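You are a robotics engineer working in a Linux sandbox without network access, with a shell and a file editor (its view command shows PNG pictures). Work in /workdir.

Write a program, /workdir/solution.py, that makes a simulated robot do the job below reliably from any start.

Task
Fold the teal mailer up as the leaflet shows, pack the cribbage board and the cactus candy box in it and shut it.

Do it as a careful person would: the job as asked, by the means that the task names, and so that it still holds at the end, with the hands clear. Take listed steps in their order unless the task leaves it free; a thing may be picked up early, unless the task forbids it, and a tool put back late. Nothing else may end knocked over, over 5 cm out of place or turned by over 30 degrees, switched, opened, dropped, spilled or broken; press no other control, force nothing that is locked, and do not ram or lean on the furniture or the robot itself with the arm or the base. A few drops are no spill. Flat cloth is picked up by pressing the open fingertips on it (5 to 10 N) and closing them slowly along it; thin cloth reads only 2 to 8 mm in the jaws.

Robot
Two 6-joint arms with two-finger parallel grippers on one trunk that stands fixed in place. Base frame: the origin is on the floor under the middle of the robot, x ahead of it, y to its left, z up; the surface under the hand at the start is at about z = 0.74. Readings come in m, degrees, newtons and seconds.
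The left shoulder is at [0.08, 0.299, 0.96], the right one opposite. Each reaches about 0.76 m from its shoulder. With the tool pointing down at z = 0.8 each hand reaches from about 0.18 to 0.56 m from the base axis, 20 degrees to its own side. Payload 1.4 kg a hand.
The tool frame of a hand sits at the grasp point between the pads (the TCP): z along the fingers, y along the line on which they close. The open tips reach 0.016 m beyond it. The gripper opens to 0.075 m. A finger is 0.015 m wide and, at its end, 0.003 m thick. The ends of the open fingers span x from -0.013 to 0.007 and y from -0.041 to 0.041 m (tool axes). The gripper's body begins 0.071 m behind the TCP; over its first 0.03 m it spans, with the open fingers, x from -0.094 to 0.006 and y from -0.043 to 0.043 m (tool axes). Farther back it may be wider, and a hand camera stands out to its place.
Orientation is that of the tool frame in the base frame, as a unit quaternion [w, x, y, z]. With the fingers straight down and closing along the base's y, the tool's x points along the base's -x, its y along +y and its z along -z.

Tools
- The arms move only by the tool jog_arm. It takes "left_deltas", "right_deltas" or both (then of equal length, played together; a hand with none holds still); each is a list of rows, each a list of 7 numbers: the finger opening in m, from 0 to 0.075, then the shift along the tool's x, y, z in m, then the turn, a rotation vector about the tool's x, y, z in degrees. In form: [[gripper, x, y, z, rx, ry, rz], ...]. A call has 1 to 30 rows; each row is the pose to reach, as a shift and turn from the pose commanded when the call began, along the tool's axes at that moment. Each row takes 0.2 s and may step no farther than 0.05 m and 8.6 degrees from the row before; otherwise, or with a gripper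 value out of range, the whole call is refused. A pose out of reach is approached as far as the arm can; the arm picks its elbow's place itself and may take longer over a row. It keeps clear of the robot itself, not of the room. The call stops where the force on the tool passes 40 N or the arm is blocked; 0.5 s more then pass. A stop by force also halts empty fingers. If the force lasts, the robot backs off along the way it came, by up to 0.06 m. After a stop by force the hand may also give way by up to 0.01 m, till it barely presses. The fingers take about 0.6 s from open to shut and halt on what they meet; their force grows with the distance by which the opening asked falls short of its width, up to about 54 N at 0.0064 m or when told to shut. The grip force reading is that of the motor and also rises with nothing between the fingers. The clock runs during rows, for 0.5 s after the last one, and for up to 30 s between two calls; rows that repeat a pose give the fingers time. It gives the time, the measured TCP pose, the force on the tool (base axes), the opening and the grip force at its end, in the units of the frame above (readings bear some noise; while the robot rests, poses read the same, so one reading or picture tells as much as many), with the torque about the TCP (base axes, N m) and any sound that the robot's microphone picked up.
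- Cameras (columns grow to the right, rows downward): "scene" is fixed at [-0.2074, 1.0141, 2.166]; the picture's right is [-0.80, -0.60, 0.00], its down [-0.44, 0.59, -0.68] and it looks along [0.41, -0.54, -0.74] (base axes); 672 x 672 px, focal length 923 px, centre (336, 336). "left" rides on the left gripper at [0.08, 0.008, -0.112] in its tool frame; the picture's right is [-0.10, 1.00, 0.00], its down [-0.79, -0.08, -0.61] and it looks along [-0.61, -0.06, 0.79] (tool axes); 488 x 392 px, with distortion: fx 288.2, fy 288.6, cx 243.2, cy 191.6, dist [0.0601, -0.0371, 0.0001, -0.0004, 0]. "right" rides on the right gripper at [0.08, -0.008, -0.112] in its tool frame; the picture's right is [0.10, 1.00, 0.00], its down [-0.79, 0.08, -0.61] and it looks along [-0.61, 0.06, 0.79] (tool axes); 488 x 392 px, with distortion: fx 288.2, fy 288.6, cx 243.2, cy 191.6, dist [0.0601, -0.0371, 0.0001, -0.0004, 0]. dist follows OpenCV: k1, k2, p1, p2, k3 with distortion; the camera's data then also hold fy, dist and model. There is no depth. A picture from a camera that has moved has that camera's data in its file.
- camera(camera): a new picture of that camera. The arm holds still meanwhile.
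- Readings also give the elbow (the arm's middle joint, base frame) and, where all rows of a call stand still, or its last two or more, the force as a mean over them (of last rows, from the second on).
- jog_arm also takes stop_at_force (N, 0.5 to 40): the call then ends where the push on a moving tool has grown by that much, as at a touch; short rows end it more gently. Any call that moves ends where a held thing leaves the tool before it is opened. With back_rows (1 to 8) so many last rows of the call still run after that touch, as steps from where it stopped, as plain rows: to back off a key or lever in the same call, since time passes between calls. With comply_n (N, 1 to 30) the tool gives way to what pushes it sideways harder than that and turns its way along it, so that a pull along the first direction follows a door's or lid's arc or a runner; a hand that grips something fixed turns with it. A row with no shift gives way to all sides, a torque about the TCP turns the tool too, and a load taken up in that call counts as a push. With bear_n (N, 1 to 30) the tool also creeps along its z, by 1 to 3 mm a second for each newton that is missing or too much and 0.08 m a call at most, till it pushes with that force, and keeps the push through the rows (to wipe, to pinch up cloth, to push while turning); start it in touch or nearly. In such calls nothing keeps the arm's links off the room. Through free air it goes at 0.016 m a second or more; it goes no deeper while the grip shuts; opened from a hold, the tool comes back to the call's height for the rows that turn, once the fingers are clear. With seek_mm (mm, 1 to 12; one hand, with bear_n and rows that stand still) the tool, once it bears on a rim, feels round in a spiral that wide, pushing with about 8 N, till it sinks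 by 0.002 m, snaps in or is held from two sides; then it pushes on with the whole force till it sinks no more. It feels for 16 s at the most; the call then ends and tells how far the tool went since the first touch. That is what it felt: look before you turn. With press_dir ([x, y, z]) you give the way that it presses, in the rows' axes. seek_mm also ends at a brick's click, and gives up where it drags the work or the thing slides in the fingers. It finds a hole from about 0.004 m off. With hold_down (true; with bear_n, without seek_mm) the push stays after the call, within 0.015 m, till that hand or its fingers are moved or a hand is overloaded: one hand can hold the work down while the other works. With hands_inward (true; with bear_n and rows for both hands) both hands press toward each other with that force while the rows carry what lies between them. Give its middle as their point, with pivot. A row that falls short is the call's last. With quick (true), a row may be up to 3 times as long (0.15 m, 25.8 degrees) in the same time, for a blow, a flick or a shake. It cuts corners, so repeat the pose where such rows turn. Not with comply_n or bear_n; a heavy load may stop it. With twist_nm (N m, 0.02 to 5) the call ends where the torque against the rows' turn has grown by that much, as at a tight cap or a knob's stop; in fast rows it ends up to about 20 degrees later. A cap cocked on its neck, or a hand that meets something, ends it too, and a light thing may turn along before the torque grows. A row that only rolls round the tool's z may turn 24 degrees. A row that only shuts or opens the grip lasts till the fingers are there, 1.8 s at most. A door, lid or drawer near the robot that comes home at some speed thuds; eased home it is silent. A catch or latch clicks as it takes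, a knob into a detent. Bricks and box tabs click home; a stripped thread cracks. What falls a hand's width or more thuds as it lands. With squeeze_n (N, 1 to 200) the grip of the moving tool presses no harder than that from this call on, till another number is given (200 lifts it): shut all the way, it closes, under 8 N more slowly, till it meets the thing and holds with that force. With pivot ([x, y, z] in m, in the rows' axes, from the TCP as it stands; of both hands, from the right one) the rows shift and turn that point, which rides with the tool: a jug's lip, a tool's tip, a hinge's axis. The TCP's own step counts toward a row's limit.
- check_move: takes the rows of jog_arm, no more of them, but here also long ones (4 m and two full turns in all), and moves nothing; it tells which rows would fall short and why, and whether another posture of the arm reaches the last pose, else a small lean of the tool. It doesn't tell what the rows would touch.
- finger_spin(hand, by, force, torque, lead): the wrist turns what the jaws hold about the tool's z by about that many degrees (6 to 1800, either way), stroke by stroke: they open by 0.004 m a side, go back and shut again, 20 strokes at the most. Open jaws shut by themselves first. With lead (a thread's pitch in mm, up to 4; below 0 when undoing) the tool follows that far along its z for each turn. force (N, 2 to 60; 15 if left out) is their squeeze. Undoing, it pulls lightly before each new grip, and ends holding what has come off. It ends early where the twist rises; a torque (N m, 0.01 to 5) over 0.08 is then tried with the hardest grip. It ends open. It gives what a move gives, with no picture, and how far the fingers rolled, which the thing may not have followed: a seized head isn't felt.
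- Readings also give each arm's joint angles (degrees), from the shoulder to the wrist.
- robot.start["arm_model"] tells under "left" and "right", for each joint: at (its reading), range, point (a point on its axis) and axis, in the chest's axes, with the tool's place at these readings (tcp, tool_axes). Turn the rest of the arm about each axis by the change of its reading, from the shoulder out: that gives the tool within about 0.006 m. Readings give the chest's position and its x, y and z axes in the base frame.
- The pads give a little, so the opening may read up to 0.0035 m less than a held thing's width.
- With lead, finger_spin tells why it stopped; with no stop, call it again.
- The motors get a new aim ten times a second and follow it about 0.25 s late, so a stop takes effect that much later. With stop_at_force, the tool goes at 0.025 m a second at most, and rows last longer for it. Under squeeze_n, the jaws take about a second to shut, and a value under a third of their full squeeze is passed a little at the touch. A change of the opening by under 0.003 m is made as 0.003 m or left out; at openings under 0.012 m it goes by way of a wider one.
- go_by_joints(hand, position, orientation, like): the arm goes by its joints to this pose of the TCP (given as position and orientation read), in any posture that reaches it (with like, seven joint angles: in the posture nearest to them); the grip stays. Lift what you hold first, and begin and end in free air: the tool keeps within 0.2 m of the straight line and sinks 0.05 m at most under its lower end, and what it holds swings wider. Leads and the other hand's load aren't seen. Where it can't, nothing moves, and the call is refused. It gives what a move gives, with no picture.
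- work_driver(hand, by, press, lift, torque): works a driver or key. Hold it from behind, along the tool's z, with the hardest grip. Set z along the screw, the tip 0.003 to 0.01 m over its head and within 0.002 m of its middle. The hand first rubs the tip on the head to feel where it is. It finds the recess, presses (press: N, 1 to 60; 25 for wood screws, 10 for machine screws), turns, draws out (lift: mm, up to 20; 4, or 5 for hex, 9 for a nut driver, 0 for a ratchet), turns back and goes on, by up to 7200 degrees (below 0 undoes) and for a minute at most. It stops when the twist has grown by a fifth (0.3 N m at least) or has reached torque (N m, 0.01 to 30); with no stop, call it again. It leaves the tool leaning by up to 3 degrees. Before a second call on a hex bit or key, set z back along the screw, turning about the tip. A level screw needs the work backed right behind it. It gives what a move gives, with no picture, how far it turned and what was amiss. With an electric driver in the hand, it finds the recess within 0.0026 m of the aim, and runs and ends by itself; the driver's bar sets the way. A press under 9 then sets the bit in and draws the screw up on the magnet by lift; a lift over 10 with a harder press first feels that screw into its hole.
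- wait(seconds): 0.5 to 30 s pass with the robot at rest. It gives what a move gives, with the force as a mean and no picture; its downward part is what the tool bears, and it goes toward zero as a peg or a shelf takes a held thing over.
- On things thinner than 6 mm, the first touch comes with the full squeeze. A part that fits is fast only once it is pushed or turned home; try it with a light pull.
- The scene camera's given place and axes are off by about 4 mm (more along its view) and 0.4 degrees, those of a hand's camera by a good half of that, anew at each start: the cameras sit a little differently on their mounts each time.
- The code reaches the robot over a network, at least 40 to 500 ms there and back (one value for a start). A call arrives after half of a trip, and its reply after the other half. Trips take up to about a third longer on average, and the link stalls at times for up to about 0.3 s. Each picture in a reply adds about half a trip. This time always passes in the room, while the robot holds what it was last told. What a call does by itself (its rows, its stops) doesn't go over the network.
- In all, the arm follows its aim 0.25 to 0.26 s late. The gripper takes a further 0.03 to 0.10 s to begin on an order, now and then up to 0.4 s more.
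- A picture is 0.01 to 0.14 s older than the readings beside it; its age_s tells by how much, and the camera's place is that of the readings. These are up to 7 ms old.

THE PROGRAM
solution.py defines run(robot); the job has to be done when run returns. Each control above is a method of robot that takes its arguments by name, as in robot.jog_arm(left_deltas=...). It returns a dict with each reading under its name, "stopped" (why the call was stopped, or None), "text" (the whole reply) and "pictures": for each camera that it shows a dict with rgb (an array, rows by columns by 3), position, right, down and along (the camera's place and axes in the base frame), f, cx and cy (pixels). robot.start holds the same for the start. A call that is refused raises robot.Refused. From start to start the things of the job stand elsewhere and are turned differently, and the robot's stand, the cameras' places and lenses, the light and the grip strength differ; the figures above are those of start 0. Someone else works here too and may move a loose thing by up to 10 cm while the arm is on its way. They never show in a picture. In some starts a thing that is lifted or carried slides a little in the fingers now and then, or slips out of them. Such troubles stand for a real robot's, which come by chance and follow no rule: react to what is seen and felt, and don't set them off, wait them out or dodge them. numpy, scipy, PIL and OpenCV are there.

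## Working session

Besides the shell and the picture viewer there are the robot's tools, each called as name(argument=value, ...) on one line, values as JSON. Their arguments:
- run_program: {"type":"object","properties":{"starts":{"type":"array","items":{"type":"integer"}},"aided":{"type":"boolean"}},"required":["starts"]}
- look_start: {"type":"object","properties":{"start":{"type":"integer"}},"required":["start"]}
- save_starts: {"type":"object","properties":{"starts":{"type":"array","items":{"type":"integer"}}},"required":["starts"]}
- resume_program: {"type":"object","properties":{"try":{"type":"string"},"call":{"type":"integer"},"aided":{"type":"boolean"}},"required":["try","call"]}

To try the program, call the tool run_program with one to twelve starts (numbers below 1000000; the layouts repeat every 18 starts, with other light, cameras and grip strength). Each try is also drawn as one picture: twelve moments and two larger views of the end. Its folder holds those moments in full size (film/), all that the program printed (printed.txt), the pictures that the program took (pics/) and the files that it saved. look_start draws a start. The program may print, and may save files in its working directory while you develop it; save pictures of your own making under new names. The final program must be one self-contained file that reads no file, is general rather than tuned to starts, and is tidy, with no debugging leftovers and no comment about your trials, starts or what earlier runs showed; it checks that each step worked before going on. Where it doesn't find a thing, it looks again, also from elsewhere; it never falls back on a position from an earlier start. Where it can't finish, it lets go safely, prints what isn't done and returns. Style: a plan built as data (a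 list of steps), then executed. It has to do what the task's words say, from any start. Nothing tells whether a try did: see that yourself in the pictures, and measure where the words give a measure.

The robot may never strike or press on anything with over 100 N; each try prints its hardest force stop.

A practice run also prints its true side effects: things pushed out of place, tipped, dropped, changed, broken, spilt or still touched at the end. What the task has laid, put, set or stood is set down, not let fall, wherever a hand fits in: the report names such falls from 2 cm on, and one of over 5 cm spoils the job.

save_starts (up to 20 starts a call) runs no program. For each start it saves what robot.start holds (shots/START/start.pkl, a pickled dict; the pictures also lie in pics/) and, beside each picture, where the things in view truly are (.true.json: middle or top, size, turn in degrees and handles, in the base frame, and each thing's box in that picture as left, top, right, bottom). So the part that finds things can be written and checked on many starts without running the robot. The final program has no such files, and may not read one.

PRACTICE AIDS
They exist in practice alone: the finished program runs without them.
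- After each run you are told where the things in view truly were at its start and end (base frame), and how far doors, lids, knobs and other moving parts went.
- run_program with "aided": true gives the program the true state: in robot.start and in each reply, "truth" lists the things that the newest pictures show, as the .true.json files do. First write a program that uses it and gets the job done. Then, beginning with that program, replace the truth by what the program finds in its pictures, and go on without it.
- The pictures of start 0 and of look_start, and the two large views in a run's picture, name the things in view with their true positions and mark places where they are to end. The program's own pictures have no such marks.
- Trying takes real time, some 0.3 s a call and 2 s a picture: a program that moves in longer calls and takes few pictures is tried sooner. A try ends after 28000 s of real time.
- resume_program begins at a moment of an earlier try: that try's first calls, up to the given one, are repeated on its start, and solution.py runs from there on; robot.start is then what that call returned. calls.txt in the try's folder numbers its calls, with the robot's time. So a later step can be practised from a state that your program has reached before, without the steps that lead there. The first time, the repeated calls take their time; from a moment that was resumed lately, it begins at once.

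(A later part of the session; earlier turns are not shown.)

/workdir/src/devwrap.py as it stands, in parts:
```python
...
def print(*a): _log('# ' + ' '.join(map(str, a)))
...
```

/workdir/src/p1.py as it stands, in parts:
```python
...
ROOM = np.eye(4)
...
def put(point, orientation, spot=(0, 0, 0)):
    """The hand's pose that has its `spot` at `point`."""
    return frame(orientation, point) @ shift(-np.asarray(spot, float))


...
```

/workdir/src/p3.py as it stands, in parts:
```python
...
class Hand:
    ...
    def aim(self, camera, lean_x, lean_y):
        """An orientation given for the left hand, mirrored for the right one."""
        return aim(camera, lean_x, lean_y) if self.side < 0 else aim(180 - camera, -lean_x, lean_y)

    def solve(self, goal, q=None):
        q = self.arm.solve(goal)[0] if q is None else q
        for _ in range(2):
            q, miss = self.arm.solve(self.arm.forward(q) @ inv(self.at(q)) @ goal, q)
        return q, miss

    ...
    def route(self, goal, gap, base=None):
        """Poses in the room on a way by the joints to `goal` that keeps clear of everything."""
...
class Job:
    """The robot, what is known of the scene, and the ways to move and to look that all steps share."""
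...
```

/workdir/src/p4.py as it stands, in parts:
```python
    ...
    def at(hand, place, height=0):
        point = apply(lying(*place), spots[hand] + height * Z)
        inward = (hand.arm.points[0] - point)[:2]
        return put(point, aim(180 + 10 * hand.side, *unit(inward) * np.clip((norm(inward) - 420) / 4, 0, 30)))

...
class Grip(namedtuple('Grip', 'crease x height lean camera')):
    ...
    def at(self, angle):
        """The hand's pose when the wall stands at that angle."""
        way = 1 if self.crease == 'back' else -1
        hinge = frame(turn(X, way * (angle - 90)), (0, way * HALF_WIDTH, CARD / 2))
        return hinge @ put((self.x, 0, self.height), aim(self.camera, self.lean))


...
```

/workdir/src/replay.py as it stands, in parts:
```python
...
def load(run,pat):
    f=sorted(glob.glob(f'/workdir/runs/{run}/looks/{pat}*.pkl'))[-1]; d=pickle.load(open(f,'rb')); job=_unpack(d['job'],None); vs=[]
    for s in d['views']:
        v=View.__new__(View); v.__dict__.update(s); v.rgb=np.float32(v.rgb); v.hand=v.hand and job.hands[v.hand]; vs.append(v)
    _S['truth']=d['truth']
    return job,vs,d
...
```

```bash
cd /workdir && cut -c1-260 runs/107_start10/log.txt | grep -v "^  [0-9]"
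```

```text
every row is in reach
y-300 az190 lx0 z740 free every row is in reach
y-300 az190 lx-10 z720 row 16 the robot's body short 0.004 tip[284 -300 720] shelf -1 at[161 -310 853 2] room -1 other 594 [-24 1 -513][162 -148 -298]
y-300 az0 lx0 z740 row 0 at the shoulder) short 0.089 tip[380 -300 740] shelf 124 at[286 -257 848 2] room 124 other 607 [-161 9 -493][162 -148 -298]
y-300 az90 lx0 z740 free every row is in reach
y-300 az180 lx0 z830 row 26 the robot's body short 0.005 tip[224 -300 830] shelf 55 at[217 -313 891 2] room -0 other 598 [95 0 -390][162 -148 -298]
y-100 az190 lx0 z740 free every row is in reach
y-100 az190 lx-10 z720 row 16 the robot's body short 0.004 tip[284 -100 720] shelf -1 at[161 -110 853 2] room -1 other 458 [-18 -46 -409][162 -148 -298]
y-100 az0 lx0 z740 row 0 at the shoulder) short 0.035 tip[380 -100 740] shelf 124 at[286 -57 848 2] room 124 other 466 [-103 39 -365][162 -148 -298]
y-100 az90 lx0 z740 row 6 at the shoulder) short 0.007 tip[344 -100 740] shelf 139 at[301 -194 848 2] room 139 other 498 [98 7 -152][-27 -43 -87]
y-100 az180 lx0 z830 free every row is in reach
y-100 az90 lx-40 z780 row 0 at the shoulder) short 0.006 tip[380 -100 780] shelf 63 at[217 -144 924 2] room 63 other 486 [98 7 -152][162 -148 -298]
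y0 az190 lx0 z740 free every row is in reach
y0 az190 lx-10 z720 row 16 the robot's body short 0.004 tip[284 0 720] shelf -1 at[161 -10 853 2] room -1 other 385 [-41 3 -258][162 -148 -298]
y0 az0 lx0 z740 row 0 at the shoulder) short 0.021 tip[380 0 740] shelf 124 at[286 43 848 2] room 124 other 389 [-56 -10 -256][162 -148 -298]
y0 az90 lx0 z740 row 0 at the shoulder) short 0.032 tip[380 0 740] shelf 175 at[337 -94 848 2] room 175 other 403 [98 7 -152][-61 -43 -87]
y0 az180 lx0 z830 free every row is in reach
y0 az90 lx-40 z780 row 0 at the shoulder) short 0.038 tip[380 0 780] shelf 63 at[217 -44 924 2] room 63 other 401 [98 7 -152][6 -43 -87]
y100 az190 lx0 z740 row 21 the robot's body short 0.005 tip[254 100 740] shelf -2 at[156 38 879 2] room -2 other 346 [-95 55 -182][-11 -43 -87]
y100 az190 lx-10 z720 row 17 the robot's body short 0.008 tip[278 100 720] shelf -2 at[156 42 840 2] room -2 other 351 [-95 54 -182][6 -43 -87]
y100 az0 lx0 z740 row 0 at the shoulder) short 0.015 tip[380 100 740] shelf 124 at[286 103 856 2] room 124 other 357 [1 -59 -182][-44 -43 -87]
y100 az90 lx0 z740 row 0 at the shoulder) short 0.049 tip[380 100 740] shelf 169 at[357 -6 968 42] room 169 other 355 [98 7 -152][-61 -43 -87]
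y100 az180 lx0 z830 free every row is in reach
y160 az190 lx0 z740 row 21 the robot's body short 0.005 tip[254 160 740] shelf -2 at[156 98 879 2] room -2 other 286 [-91 58 -182][-11 -43 -87]
y160 az190 lx-10 z720 row 17 the robot's body short 0.008 tip[278 160 720] shelf -2 at[156 102 840 2] room -2 other 291 [-91 58 -182][6 -43 -87]
y160 az0 lx0 z740 row 0 at the shoulder) short 0.009 tip[380 160 740] shelf 124 at[286 163 856 2] room 124 other 296 [-3 -62 -182][-44 -43 -87]
y160 az90 lx0 z740 row 0 at the shoulder) short 0.072 tip[380 160 740] shelf 168 at[357 49 967 42] room 168 other 299 [98 7 -152][-61 -43 -87]
y160 az180 lx0 z830 free every row is in reach
L180/0 R180/0/880 row 16 et the other arm short 0.008 tip[400 -80 880] shelf 177 at[302 -103 1002 2] room 177 other -19 [-109 37 -182][-107 -40 -182]
L180/0 R270/0/880 row 14 et the other arm short 0.007 tip[400 -100 880] shelf 208 at[357 -6 967 2] room 208 other -29 [-87 -61 -182][-90 -29 -182]
L180/0 R90/0/880 row 18 at the shoulder) short 0.012 tip[400 -60 880] shelf 208 at[357 -154 967 2] room 208 other 10 [98 7 -152][-17 -11 -158]
L180/0 R270/-30/860 row 24 et the other arm short 0.006 tip[400 0 860] shelf 199 at[357 -49 932 2] room 199 other -27 [-92 -57 -182][-90 -29 -182]
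L180/0 R180/0/800 row 20 et the other arm short 0.011 tip[400 -40 800] shelf 143 at[302 -63 922 2] room 143 other -25 [-106 42 -182][-94 -43 -108]
    ! {'left hand out of reach, approached as far as the arm can': 'row 22 (row 22: the arm would meet the other arm; short by 0.01 m and 3.0 degrees)'}
Traceback (most recent call last):
  File "solution.py", line 2374, in run
    if DEV['hook']: DEV['hook'](job); ckpt(job, 'hook done')
                    ~~~~~~~~~~~^^^^^
  File "solution.py", line 2407, in _hook
    job.left.travel(put((400, 60, 880), aim(laz, 0, ll)), 0, ROOM)
    ~~~~~~~~~~~~~~~^^^^^^^^^^^^^^^^^^^^^^^^^^^^^^^^^^^^^^^^^^^^^^^
  File "solution.py", line 956, in travel
    self.go(self.route(goal, gap, base), gap, base=ROOM, speed=42, rate=8)
    ~~~~~~~^^^^^^^^^^^^^^^^^^^^^^^^^^^^^^^^^^^^^^^^^^^^^^^^^^^^^^^^^^^^^^^
  File "solution.py", line 915, in go
    self.job.send(self.plan(*args, **options))
    ~~~~~~~~~~~~~^^^^^^^^^^^^^^^^^^^^^^^^^^^^^
  File "solution.py", line 2270, in _send
    _send0(job, *plans)
    ~~~~~~^^^^^^^^^^^^^
  File "solution.py", line 1069, in send
    raise Trouble(f'a move was stopped: {reply["stopped"] or "out of reach"}')
<run_path>.Trouble: a move was stopped: out of reach
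```

```bash
cd /workdir && cat > /tmp/t.py <<'EOF'
exec(open('/workdir/src/replay.py').read())
class R: start=pickle.load(open('/workdir/shots/10/start.pkl','rb'))
job=Job(R); h=job.left; h.gap=0; job.right.gap=0
h.target=h.solve(put((400,60,880),aim(180)))[0]; print(np.degrees(h.target))
print(h.solve(put((400,60,880),aim(90))))
for p in h.route(put((400,60,880),aim(90)),0,ROOM): print(p[:3,3].round(), np.degrees(h.solve(p)[0]).round())
print(job.right.at()[:3,3])
EOF
python3 /tmp/t.py; tail -32 runs/107_start10/log.txt | grep "^  [0-9]"; grep "^  [0-9]" runs/107_start10/log.txt
```

```text
[32.  43.3 64.  72.6 90.  32. ]
(array([ 0.7,  0.7,  1.2,  1.2,  1.6, -0.9]), np.float64(8.947820886585204e-11))
[398. 119. 900.] [26. 35. 73. 72. 90. 24.]
[385. 175. 915.] [19. 27. 82. 71. 90. 16.]
[363. 226. 925.] [13. 19. 92. 70. 90.  8.]
[332. 270. 930.] [  6.  10. 101.  69.  90.   1.]
[356. 240. 925.] [ 13.  17.  94.  69.  90. -10.]
[376. 203. 918.] [ 20.  23.  88.  69.  90. -20.]
[391. 160. 908.] [ 26.  29.  81.  70.  90. -30.]
[400. 112. 895.] [ 33.  35.  75.  70.  90. -40.]
[400.  60. 880.] [ 40.  41.  69.  71.  90. -50.]
[267.3 -62.8 995.9]
  3 _hook:2407 |l[398 57 140] e[-2 -3 0] F[-2 1 0] 
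  4 _hook:2407 |l[399 87 148] e[0 0 0] F[0 -1 0] 
  1 _hook:2398 |l[349 187 197] e[0 0 0] F[0 0 0] g0.0/40 |r[267 -63 256] e[0 0 0] F[-0 -0 -0] g0.0/37 M[470 33 47 0] 
  2 _hook:2400 |l[330 521 209] e[-0 1 -1] F[-1 -2 -1] 
  3 _hook:2407 |l[398 57 140] e[-2 -3 0] F[-2 1 0] 
  4 _hook:2407 |l[399 87 148] e[0 0 0] F[0 -1 0] 
```

```bash
cd /workdir && wc -l src/p*.py && cat src/p3.py
```

```text
   305 src/p1.py
   332 src/p2.py
   575 src/p3.py
   903 src/p4.py
   110 src/p5.py
  2225 total


# ------------------------------------------------------------------------------------------- the table and the items

def hue(rgb):
    """0 for red to 1 for yellow."""
    return (rgb[..., 1] - rgb[..., 2]) / np.maximum(rgb[..., 0] - rgb[..., 2], 1)


def is_warm(rgb):
    return (rgb[..., 0] > 50) & (rgb[..., 0] > 1.07 * rgb[..., 2]) & (hue(rgb) > .3) & (hue(rgb) < 1.1)


def is_brown(rgb):
    return is_warm(rgb) & (rgb[..., 0] > 1.3 * rgb[..., 2]) & (hue(rgb) < .75)


def is_table(rgb, tint):
    return is_brown(rgb) & (abs(hue(rgb) - tint) < .08)


def filled(mask, size):
    return cv2.morphologyEx(np.uint8(mask), cv2.MORPH_CLOSE, np.ones((size, size), np.uint8)) > 0


def pale_wood(view):
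    """Pixels that are yellower and brighter than the table, or brown in the mailer: all of them, and the sure ones."""
    rgb, table = view.rgb, np.float32(view.table & is_table(view.rgb, view.tint))
    around = cv2.blur(rgb[..., 1] * table, (121, 121)) / (cv2.blur(table, (121, 121)) + 1e-6)
    yellow = is_warm(rgb) & ((hue(rgb) > view.tint + .07) | (rgb[..., 0] > 250)) & (rgb[..., 2] > .4 * rgb[..., 0])
    shaded = view.inside & (rgb[..., 0] > rgb[..., 1]) & (rgb[..., 1] > rgb[..., 2] + 6)
    return (yellow & (rgb[..., 1] > ratio * around) | shaded for ratio in (1.3, 1.45))


def pink(view):
    """Pixels that may be pink, and those that surely are."""
    red, green, blue = np.moveaxis(view.rgb, 2, 0)
    return (red > 1.12 * green + 8) & (blue > green), (red > 1.3 * green + 10) & (blue > 1.12 * green + 3)


class Item:
    """A box-shaped thing to pack. `place` is its x, y and yaw in the room, `floor` the height of its underside."""

    def __init__(self, name, size, colour):
        self.name, self.size, self.colour = name, np.array(size), colour
        self.shape = [block(*np.outer(size[:2], (-.5, .5)), (0, size[2]))]
        self.place, self.floor, self.packed = None, TABLE, False

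    @property
    def pose(self):
        return lying(*self.place, self.floor)

    @property
    def side(self):
        return -1 if self.place[1] > 0 else 1

    def mask(self, view, camera):
        """The patches of its colour that are not too large or too small for it, with their holes filled."""
        maybe, sure = self.colour(view)
        maybe = cv2.morphologyEx(np.uint8(filled(maybe & view.table & ~view.hidden, 3)), cv2.MORPH_OPEN, np.ones((3, 3)))
        mask = np.zeros_like(maybe)
        for border in cv2.findContours(maybe, cv2.RETR_EXTERNAL, cv2.CHAIN_APPROX_SIMPLE)[0]:
            hull = cv2.convexHull(border)
            width, length = sorted(cv2.minAreaRect(np.float32(view.on_plane(camera, hull[:, 0], TABLE + 15)[:, :2]))[1])
            patch = cv2.fillConvexPoly(np.zeros_like(mask), hull, 1)
            if 12 < width < self.size[1] + 45 and length < self.size[0] + 50 and sure[patch > 0].mean() > .15:
                mask |= patch
        return mask > 0

    def distance(self, points):
        return norm(np.maximum(abs(apply(inv(lying(*self.place)), points)[..., :2]) - self.size[:2] / 2, 0), axis=-1)


def table_edge(tops, places, axis, default):
    """The first place, going outward along an axis of pictures from above, at which the table ends in a long line."""
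    order = np.argsort(abs(places - 600 * (axis == 0)))
    votes = seen = np.zeros(len(places) - 6)
    for rgb, sight, table in tops:
        rgb, sight, table = (np.moveaxis(image, axis, 0)[order] for image in (np.log(rgb + 20), sight, table))
        sharp, lasting = norm(rgb[2:-4] - rgb[4:-2], axis=2) > .2, norm(rgb[:-6] - rgb[6:], axis=2) > .25
        clear = table[:-6] & sight[6:]
        votes, seen = votes + (clear & sharp & lasting).sum(1), seen + clear.sum(1)
    ends = places[order][3:-3][(votes > 20) & (votes > .5 * seen)]
    return ends[0] if len(ends) else default


def stand_corner(tops, xs, ys, default):
    """The near left corner of the leaflet's stand: the end of the line where the table meets white card."""
    bare = np.any([table for _, _, table in tops], 0)
    border = []
    for rgb, sight, table in tops:
        white = sight & (rgb.min(2) > .75 * rgb.max(2)) & (rgb.min(2) > 90)
        rows, columns = np.nonzero(table[:-8] & ~white[1:-7] & white[2:-6] & ~bare[8:])
        border += list(zip(xs[rows + 2], ys[columns]))
    if len(border) < 25:
        return default
    border = np.array(border)
    lines = (abs(border @ (1, slope) - x) < 8 for slope in np.arange(-.15, .151, .025) for x in xs)
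    foot = border[max(lines, key=np.count_nonzero)]
    foot = foot[(abs(foot[:, 1, None] - foot[:, 1]) < 30).sum(1) > 5]
    if len(foot) < 20:
        return default
    end = foot[:, 1].max()
    return np.array([np.median(foot[foot[:, 1] > end - 100, 0]) - 5, end + 10.])


class Room:
    """What limits the work: the table's edges, the leaflet's stand and the robot's own shelf."""
    LEAN, STAND_LENGTH = rad(35), 360

    def __init__(self):
        self.front, self.left, self.right = 150, 580, -580
        self.stand = np.array([900., -700])
        self.berth = 0

    def measure(self, views, cameras):
        def tops(xs, ys):
            points = np.stack([*np.meshgrid(xs, ys, indexing='ij'), np.full((len(xs), len(ys)), TABLE)], -1)
            for view, camera in zip(views, cameras):
                rgb, sight = view.from_above(camera, points)
                yield rgb, sight & ~is_teal(rgb), sight & is_table(rgb, view.tint)

        xs = np.arange(130, 370, 5)
        self.front = table_edge(tops(xs, np.arange(-440, 440, 5)), xs, 0, self.front)
        xs, ys = np.arange(self.front + 20, self.front + 260, 5), np.arange(380, 600, 5)
        self.left = table_edge(tops(xs, ys), ys, 1, self.left)
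        self.right = table_edge(tops(xs, -ys), -ys, 1, self.right)
        xs, ys = np.arange(380, 780, 5), np.arange(-600, 200, 5)
        self.stand = stand_corner(list(tops(xs, ys)), xs, ys, self.stand)

    def table_in(self, view, camera):
        """The part of a picture that shows the table top, up to the height of what lies on it."""
        x, y = self.stand
        top = self.STAND_LENGTH * np.array([np.sin(self.LEAN), 0, np.cos(self.LEAN)])
        foot = block((x, x + top[0]), (y, y - 430), [TABLE])
        table = block((self.front, 790), (self.right, self.left), (TABLE, TABLE + 20))
        return view.paint(inv(camera), [table]) > view.paint(inv(camera), [np.r_[foot, foot[:2] + top]])

    def stand_distance(self, points):
        x, z = points[..., 0] - self.stand[0], points[..., 2] - TABLE
        sin, cos = np.sin(self.LEAN), np.cos(self.LEAN)
        gaps = np.stack([z * sin - x * cos, x * sin + z * cos - self.STAND_LENGTH, points[..., 1] - self.stand[1]])
        return norm(np.maximum(gaps, 0), axis=0) + np.minimum(gaps.max(0), 0)

    def clearance(self, balls):
        shelf = norm(np.maximum(np.maximum(SHELF.min(0) - balls[:, :3], balls[:, :3] - SHELF.max(0)), 0), axis=1)
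        shoulders = norm([balls[:, 0] - 80, abs(balls[:, 1]) - 300, np.maximum(abs(balls[:, 2] - 940) - 30, 0)], axis=0)
        return (np.min([shelf - self.berth, shoulders - 45, self.stand_distance(balls[:, :3])], 0) - balls[:, 3]).min()


def card_clearance(balls, box, angles):
    """The least distance of balls from the mailer and the table."""
    least = balls[:, 2] - TABLE
    for name, panel in PANELS.items():
        local = apply(inv(box @ panel_frame(angles, name)), balls[:, :3])
        least = np.minimum(least, np.hypot(np.maximum(outside(panel, local), 0), local[:, 2] - CARD / 2))
    return (least - balls[:, 3]).min()


def ball_clearance(a, b):
    return (cdist(a[:, :3], b[:, :3]) - a[:, 3:] - b[:, 3]).min()


# ------------------------------------------------------------------------------------------------------------ the hands

class Hand:
    """One arm. Its joints are soft, so forces are made by sending it beyond the pose at which it is to stand."""
    STIFFNESS = 1000 * np.array([80, 80, 80, 10, 10, 10])
    FRICTION = rad([.22, .65, .55, .4, .4, .37])
    UPPER_ARM = 8

    def __init__(self, job, name, side):
        self.job, self.name, self.side = job, name, side
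        self.arm = Arm(job.reading, name)
        self.gap = self.opening
        self.sag, self.snag, self.heading = np.zeros((3, 6))
        self.grip = self.load = None
        self.bend = 90
        self.mount_errors = []
        self.pictured_at = self.joints()
        self.relax()

    def relax(self):
        """Takes the measured pose as the commanded one, as the robot does after a stop."""
        self.sent, self.target = self.read_pose(), self.joints()
        self.force, self.torque, self.contact = np.zeros((3, 3))

    @property
    def other(self):
        return self.job.hands[-self.side]

    @property
    def opening(self):
        return 1000 * self.job.reading[self.name + '_finger_gap']

    def read_pose(self):
        w, x, y, z = self.job.reading[self.name + '_orientation']
        position = 1000 * np.array(self.job.reading[self.name + '_position'])
        return frame(Rotation.from_quat([x, y, z, w]).as_matrix(), position) @ TIP

    def joints(self):
        return self.arm.solve(self.read_pose(), rad(self.job.reading[self.name + '_joint angles'])[Arm.JOINTS])[0]

    def at(self, q=None):
        """The true pose in the room, now or at other joint angles."""
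        return self.job.estimate.fingertips(self, self.joints() if q is None else q)

    def goal(self, base=None):
        """The pose at which the hand is to stand, in the mailer's frame."""
        return inv(self.job.box if base is None else base) @ self.at(self.target)

    def point(self, spot=(0, 0, 0)):
        """Where a spot of the hand is, in the mailer's frame."""
        return apply(inv(self.job.box) @ self.at(), spot)

    def aim(self, camera, lean_x, lean_y):
        """An orientation given for the left hand, mirrored for the right one."""
        return aim(camera, lean_x, lean_y) if self.side < 0 else aim(180 - camera, -lean_x, lean_y)

    def solve(self, goal, q=None):
        q = self.arm.solve(goal)[0] if q is None else q
        for _ in range(2):
            q, miss = self.arm.solve(self.arm.forward(q) @ inv(self.at(q)) @ goal, q)
        return q, miss

    def loaded(self, q, force, torque=(0, 0, 0)):
        return q + np.r_[force, torque] @ self.arm.jacobian(q, self.contact)[1] / self.STIFFNESS

    def joint_margin(self, q):
        return np.degrees(min((q - self.arm.low).min(), (self.arm.high - q).min(), q[2] - rad(20)))

    def balls(self, q, gap):
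        """The hand and the arm below the elbow."""
        cloud = apply(self.at(q), hand_cloud(self.side, 15 * round(gap / 15)))
        return np.r_[np.insert(cloud, 3, 2, 1), self.arm.links(q)[self.UPPER_ARM:]]

    def plan(self, path=None, gap=None, force=None, torque=None, base=None, speed=30, rate=6, rows=None, hold=1,
             learn=True):
        """Rows of pose and gap that follow `path`, `speed` mm and `rate` degrees a row, or so many `rows` a pose.

        Poses, forces and torques are given in `base`, by default the mailer's frame. Gaps and forces may be lists
        like the path. With `learn`, a move without force also measures how the joints lag.
        """
        base = self.job.box if base is None else base
        gaps = np.ravel(self.gap if gap is None else gap)
        gaps = np.r_[self.gap if np.ndim(gap) else gaps[0], gaps]
        if path is None and force is None:
            self.gap = gaps[-1]
            return self, [(self.sent, self.gap)] * (1 + hold), False
        start = self.at(self.target)
        poses = [start, *([start] if path is None else base @ np.reshape(path, (-1, 4, 4)))]
        forces = [self.force, *([self.force] if force is None else np.reshape(force, (-1, 3)) @ base[:3, :3].T)]
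        torques = [self.torque, self.torque if torque is None else base[:3, :3] @ torque]
        keys = [[values[min(k, len(values) - 1)] for values in (poses, gaps, forces, torques)]
                for k in range(max(len(poses), len(forces)))]
        result, q, heading, snag = [], self.target, self.heading, self.snag
        for a, b in zip(keys, keys[1:]):
            count = rows or int(max(*apart(a[0], b[0]) / (speed, rate), norm(b[2] - a[2]) / 2.5) - 1e-3) + 1
            for t in np.arange(1, count + 1) / count:
                width, push, twist_ = ((1 - t) * u + t * v for u, v in zip(a[1:], b[1:]))
                last, (q, miss) = q, self.solve(blend(a[0], b[0], t), q)
                if miss > 6:
                    raise Trouble(f'the {self.name} hand cannot reach')
                heading = np.clip(heading + (q - last) / rad(.15), -1, 1)
                snag = snag * np.exp(-abs(q - last) / rad(12))
                wanted = self.loaded(q, push, twist_) + self.sag + snag + self.FRICTION * heading
                result.append((self.arm.forward(np.clip(wanted, self.arm.low + .005, self.arm.high - .005)), width))
        self.target, self.heading, self.snag = q, heading, snag
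        _, self.gap, self.force, self.torque = keys[-1]
        return self, result + result[-1:] * hold, learn and not self.force.any() and not self.grip

    def learn(self):
        """Splits the joints' miss into a lasting part, the sag, and a part that holds only nearby, the snag."""
        miss = np.clip(self.target - self.joints(), -rad(1.5), rad(1.5))
        self.sag, self.snag = np.clip((self.sag + .15 * miss, self.snag + .55 * miss), -rad(2), rad(2))

    def go(self, *args, **options):
        self.job.send(self.plan(*args, **options))

    def route(self, goal, gap, base=None):
        """Poses in the room on a way by the joints to `goal` that keeps clear of everything."""
        job, goal = self.job, (self.job.box if base is None else base) @ goal
        end, miss = self.solve(goal)
        if miss > 6:
            raise Trouble(f'the {self.name} hand cannot reach')
        others, box, angles = self.other.balls(self.other.target, self.other.gap), job.box, job.angles

        def clearance(q):
            balls = self.balls(q, max(gap, self.gap))
            return min(card_clearance(balls, box, angles), job.room.clearance(balls), ball_clearance(balls, others))

        def sampled(stops, step):
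            return [a + (b - a) * t for a, b in zip(stops, stops[1:])
                    for t in np.linspace(0, 1, 2 + int(abs(b - a).max() / rad(step)))[1:]]

        def cost(stops):
            way = sampled(stops, 5)
            wanted = [min(30, *(room + 1.2 * np.degrees(abs(q - near).max()) for near, room in ends)) for q in way]
            return len(way), sum(max(0, want - clearance(q)) ** 2 for q, want in zip(way, wanted)) / 10

        ends = [(q, clearance(q) - 3) for q in (self.target, end)]
        best = [self.target, end]
        length, danger = cost(best)
        rest = self.solve(rest_pose(self))[0]
        backed = [self.solve(drawn_back(self.at(q), 50), q)[0] for q in best]
        for trial in range(30):
            if danger < 1 or danger < 8 and trial > 6:
                break
            share = job.random.uniform(.2, 1.1)
            via = (1 - share) * blend_joints(self.target, end, job.random.random()) + share * rest
            via = np.clip(via + job.random.normal(0, rad(trial / 2), 6), self.arm.low + .1, self.arm.high - .1)
            stops = [self.target, *backed[:trial % 2], via, *backed[1:1 + trial // 2 % 2], end]
            if sum(result := cost(stops)) < length + danger:
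                best, (length, danger) = stops, result
        return [self.at(q) for q in sampled(best, 12)]

    def travel(self, goal, gap=None, base=None):
        gap = self.gap if gap is None else gap
        self.go(self.route(goal, gap, base), gap, base=ROOM, speed=42, rate=8)

    def look(self, needed=False):
        return self.job.look(self, needed)

    def calibrate_mount(self, view):
        """Sets the camera's place on the hand by where the open fingertips show in its picture."""
        if self.opening > 74.5 and len(self.mount_errors) < 5:
            guesses = view.pixels(apply(inv(view.mount), [(6.3, y, -3.4) for y in (-38.75, 38.75)]))
            pixels = [fingertip_pixel(view.rgb, guess) for guess in guesses]
            if all(pixel is not None for pixel in pixels):
                rays = view.rays(pixels) @ view.mount[:3, :3].T
                rays /= rays[:, 2:]
                middle = view.mount[:3, 3] + rays.mean(0) * 77.5 / norm(rays[0] - rays[1])
                self.mount_errors.append((6.3, .7, -3.4) - middle)
        if self.mount_errors:
            view.mount[:3, 3] += np.median(self.mount_errors, 0)


def shortfall(margins):
    return (np.maximum(1 - np.array(margins), 0) ** 2).sum()


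def blend_joints(a, b, t):
    return a + (b - a) * t


def rest_pose(hand):
    return put((290, -310 * hand.side, TABLE + 190), aim(180))


def viewpoint(target, orientation, distance):
    """The hand's pose from which its camera sees `target` above the fingertips."""
    return put(target, orientation, np.array([80, 0, -128]) + distance * turn(Y, -20) @ Z)


# -------------------------------------------------------------------------------------------------------------- the job

def merit(fit):
    _, found, due = fit
    return 2 * found - due


class Job:
    """The robot, what is known of the scene, and the ways to move and to look that all steps share."""

    def __init__(self, robot):
        self.robot, self.reading, self.sounds = robot, robot.start, ''
        self.random = np.random.default_rng(0)
        self.estimate = Estimate()
        self.hands = {side: Hand(self, name, side) for name, side in (('left', -1), ('right', 1))}
        self.left, self.right = self.hands.values()
        self.items = {item.name: item for item in (Item('cribbage board', (115, 42, 17), pale_wood),
                                                   Item('candy box', (95, 55, 19), pink))}
        self.room = Room()
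        self.done = set()

    @property
    def box(self):
        return self.estimate.box

    @property
    def angles(self):
        return self.estimate.angles

    @property
    def is_folded(self):
        return {'left top', 'right top'} <= set(self.estimate.fixed)

    def call(self, tool, **arguments):
        try:
            reply = getattr(self.robot, tool)(**arguments)
        except self.robot.Refused as refusal:
            raise Trouble(f'refused: {refusal}') from refusal
        self.reading = {**self.reading, **reply}
        self.sounds += reply.get('heard', '')
        return reply

    def wait(self, seconds):
        self.call('wait', seconds=seconds)

    def send(self, *plans):
        """Plays the rows that the hands have planned, together."""
        count = max(len(rows) for _, rows, _ in plans)
        ways = {hand: rows + rows[-1:] * (count - len(rows)) for hand, rows, _ in plans}
        pending = [{hand: rows[k] for hand, rows in ways.items()} for k in range(count)]
        while pending:
            last = {hand: hand.sent for hand in pending[0]}
            for k, row in enumerate(pending):
                size = max((apart(last[h] @ inv(TIP), row[h][0] @ inv(TIP)) / (47, 8.3)).max() for h in row)
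                if size > 1:
                    row = {h: (blend(last[h], row[h][0], 1 / np.ceil(size)), row[h][1]) for h in row}
                    pending.insert(k, row)
                last = {hand: row[hand][0] for hand in row}
            batch, deltas = pending[:30], {}
            for hand in batch[0]:
                steps = [TIP @ inv(hand.sent) @ row[hand][0] @ inv(TIP) for row in batch]
                deltas[hand.name + '_deltas'] = [
                    np.r_[np.clip(row[hand][1], 0, 75) / 1000, step[:3, 3] / 1000, np.degrees(rotvec(step))].tolist()
                    for row, step in zip(batch, steps)]
            reply = self.call('jog_arm', **deltas)
            for hand in batch[0]:
                hand.sent = batch[-1][hand][0]
            if reply['stopped'] and 'held thing' in reply['text'] and not any(hand.load for hand in ways):
                row = int(re.search(r'stopped in row (\d+)', reply['text']).group(1))
                still = {hand: (hand.sent, hand.gap) for hand in self.hands.values()}
                pending = [{**still, **rest} for rest in pending[min(row, len(pending) - 1):]]
                for hand in self.hands.values():
                    hand.sent = hand.read_pose()
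            elif reply['stopped'] or any('out of reach' in key for key in reply):
                for hand in self.hands.values():
                    hand.relax()
                self.room.berth += 8 * ("robot's body" in reply['text'])
                raise Trouble(f'a move was stopped: {reply["stopped"] or "out of reach"}')
            else:
                pending = pending[30:]
        for hand, _, learn in plans:
            if learn:
                hand.learn()

    def view(self, hand=None, reply=None):
        """A picture of a hand's camera or, without a hand, of the scene camera."""
        name = hand.name if hand else 'scene'
        view = View((reply or self.call('camera', camera=name))['pictures'][name])
        if hand:
            view.hand, view.joints, view.mount = hand, hand.joints(), inv(hand.read_pose()) @ view.mount
            hand.calibrate_mount(view)
            view.hide(view.mount, hand_shape(hand.side, hand.opening)[:-2], 4)
        camera = self.estimate.camera(view)
        view.hide(camera, [SHELF], 5)
        ball = np.r_[np.eye(3), -np.eye(3), block(*[(-.6, .6)] * 3)]
        for each in self.hands.values():
            view.hide(camera, [b[:3] + b[3] * ball for b in each.arm.links(each.joints())], 5)
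            if each is not hand:
                view.hide(inv(each.at()) @ camera, hand_shape(each.side, each.opening), 5)
        view.table = self.room.table_in(view, camera)
        view.inside = view.paint(inv(camera) @ self.box, [HOLLOW] * self.is_folded) > 0
        middle = view.paint(inv(camera), [block((290, 600), (-450, 450), [TABLE])]) > view.hidden
        hues = hue(view.rgb[middle & is_brown(view.rgb)])
        view.tint = np.median(hues) if len(hues) else .5
        return view

    def fit(self, views, estimate):
        """An estimate after those of the pictures that bear it out, and the outline points found and due in all."""
        total, joints = np.zeros(2), {hand: hand.pictured_at for hand in self.hands.values()}
        for view in views:
            estimate = estimate.copy()
            if view.hand:
                estimate.move_arm(view.hand.side, norm(view.joints - joints[view.hand]))
                joints[view.hand] = view.joints
            best, found, due = first = estimate.fitted(view, self.random)
            if due > 20 and found < .75 * due:
                best, found, due = max(first, *(estimate.fitted(view, self.random) for _ in range(2)), key=merit)
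            estimate = best if found >= max(15, .5 * due) else estimate
            total += found, due
        return estimate, *total

    def take_in(self, *views):
        """Updates the estimate if the pictures bear it out, and tells whether they do."""
        estimate, found, due = plain = self.fit(views, self.estimate)
        if found < .8 * due:
            estimate, found, due = max(plain, self.fit(views, self.estimate.shaken()), key=merit)
        if found < max(15, .5 * due):
            return False
        self.estimate = estimate
        for view in views:
            if view.hand:
                view.hand.pictured_at = view.joints
        return True

    def find_mailer(self, views, anywhere=False):
        """Searches the pictures for the mailer, near its last place or anywhere; tells whether it was found."""
        cameras, masks = [self.estimate.camera(view) for view in views], [is_teal(view.rgb) for view in views]
        matcher, before = Matcher(views, cameras, masks, mailer_shape(self.angles)), self.estimate
        near = place_of(self.box) + self.random.normal(0, (50, 50, 15), (150, 3))
        seeds = matcher.seeds(self.random, 500) if anywhere else near
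        if len(seeds):
            self.estimate = before.shaken()
            self.estimate.move_box(20, 5, matcher.best(self.random, seeds, (35, 35, 10), 120 if anywhere else 40))
            if self.take_in(*views):
                return True
        self.estimate = before
        return False

    def find_item(self, item, views, floor=TABLE):
        """Searches the pictures for an item; tells whether it was found."""
        cameras = map(self.estimate.camera, views)
        sights = [(view, camera, mask) for view, camera in zip(views, cameras) if (mask := item.mask(view, camera)).any()]
        if not sights:
            return False
        matcher = Matcher(*zip(*sights), item.shape, floor)
        place = matcher.best(self.random, matcher.seeds(self.random, 250), (15, 15, 12), 50)
        score, seen = matcher.cover(place)
        if seen < 80 or score < .25 * seen:
            return False
        if item.place is not None:
            place[2] = item.place[2] + wrap(2 * (place[2] - item.place[2])) / 2
        item.place, item.floor = place, floor
        item.packed = self.is_folded and (abs(apply(inv(self.box), item.pose[:3, 3])[:2]) < (45, 35)).all()
        return True

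    def look(self, hand, needed=False):
        """Corrects the estimate from a hand's camera. If the mailer has been moved, the step begins again."""
        view = self.view(hand)
        if self.take_in(view):
            return True
        before = self.box
        if self.find_mailer([view, self.view(hand.other), self.view()]):
            if (apart(before, self.box) > (25, 12)).any():
                raise Trouble('the mailer is not where it was')
            return True
        if needed:
            raise Trouble('the mailer is not to be seen')
        return False

    def inspect(self, hands, *outcomes):
        """Adopts the outcome, a dict of crease: (angle, doubt), that new pictures bear out best.

        The first outcome is the likeliest.
        """
        views, results = [self.view(hand) for hand in hands], []
        for outcome in outcomes:
            estimate = self.estimate.shaken()
            for crease, belief in outcome.items():
                estimate.expect(crease, *belief)
            results.append((merit(self.fit(views, estimate)) + 8 * (not results), estimate))
        _, self.estimate = max(results, key=lambda result: result[0])
        if not self.take_in(*views) and not self.find_mailer(views):
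            raise Trouble('the mailer does not look as it should')

    def strain(self, base, stages, solved=None):
        """How badly poses suit the arms and the room. A stage is a list of (hand, pose, force) that occur together."""
        solved, margins = {} if solved is None else solved, []
        for k, stage in enumerate(stages):
            bodies = []
            for hand, pose, force in stage:
                q, miss = hand.solve(base @ pose, solved.get((k, hand)))
                solved[k, hand] = q if miss < 1 else None
                bodies.append(hand.balls(q, 15))
                joints = min(hand.joint_margin(q), hand.joint_margin(hand.loaded(q, base[:3, :3] @ force)))
                margins += [(joints - miss) / 7, self.room.clearance(bodies[-1]) / 18]
            if len(bodies) == 2:
                margins.append(ball_clearance(*bodies) / 12)
        return shortfall(margins)

    def best_place(self, usual, stages, supports=()):
        """The mailer's x, y and yaw, near the usual ones, that suit those stages and have `supports` on the table."""
        scale, solved, shape = np.array([50, 50, 15]), {}, np.concatenate(mailer_shape(self.angles))

        def cost(step):
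            box = lying(*usual + scale * step)
            margins = [(apply(box, (*point, 0))[0] - self.room.front) / 15 for point in supports]
            margins.append(self.room.stand_distance(apply(box, shape)).min() / 20)
            return self.strain(box, stages, solved) + shortfall(margins) + .15 * step @ step

        options = dict(initial_simplex=np.r_[[0 * X], .5 * np.eye(3)], xatol=.08, fatol=.02, maxfev=70)
        return usual + scale * minimize(cost, np.zeros(3), method='Nelder-Mead', options=options).x
```

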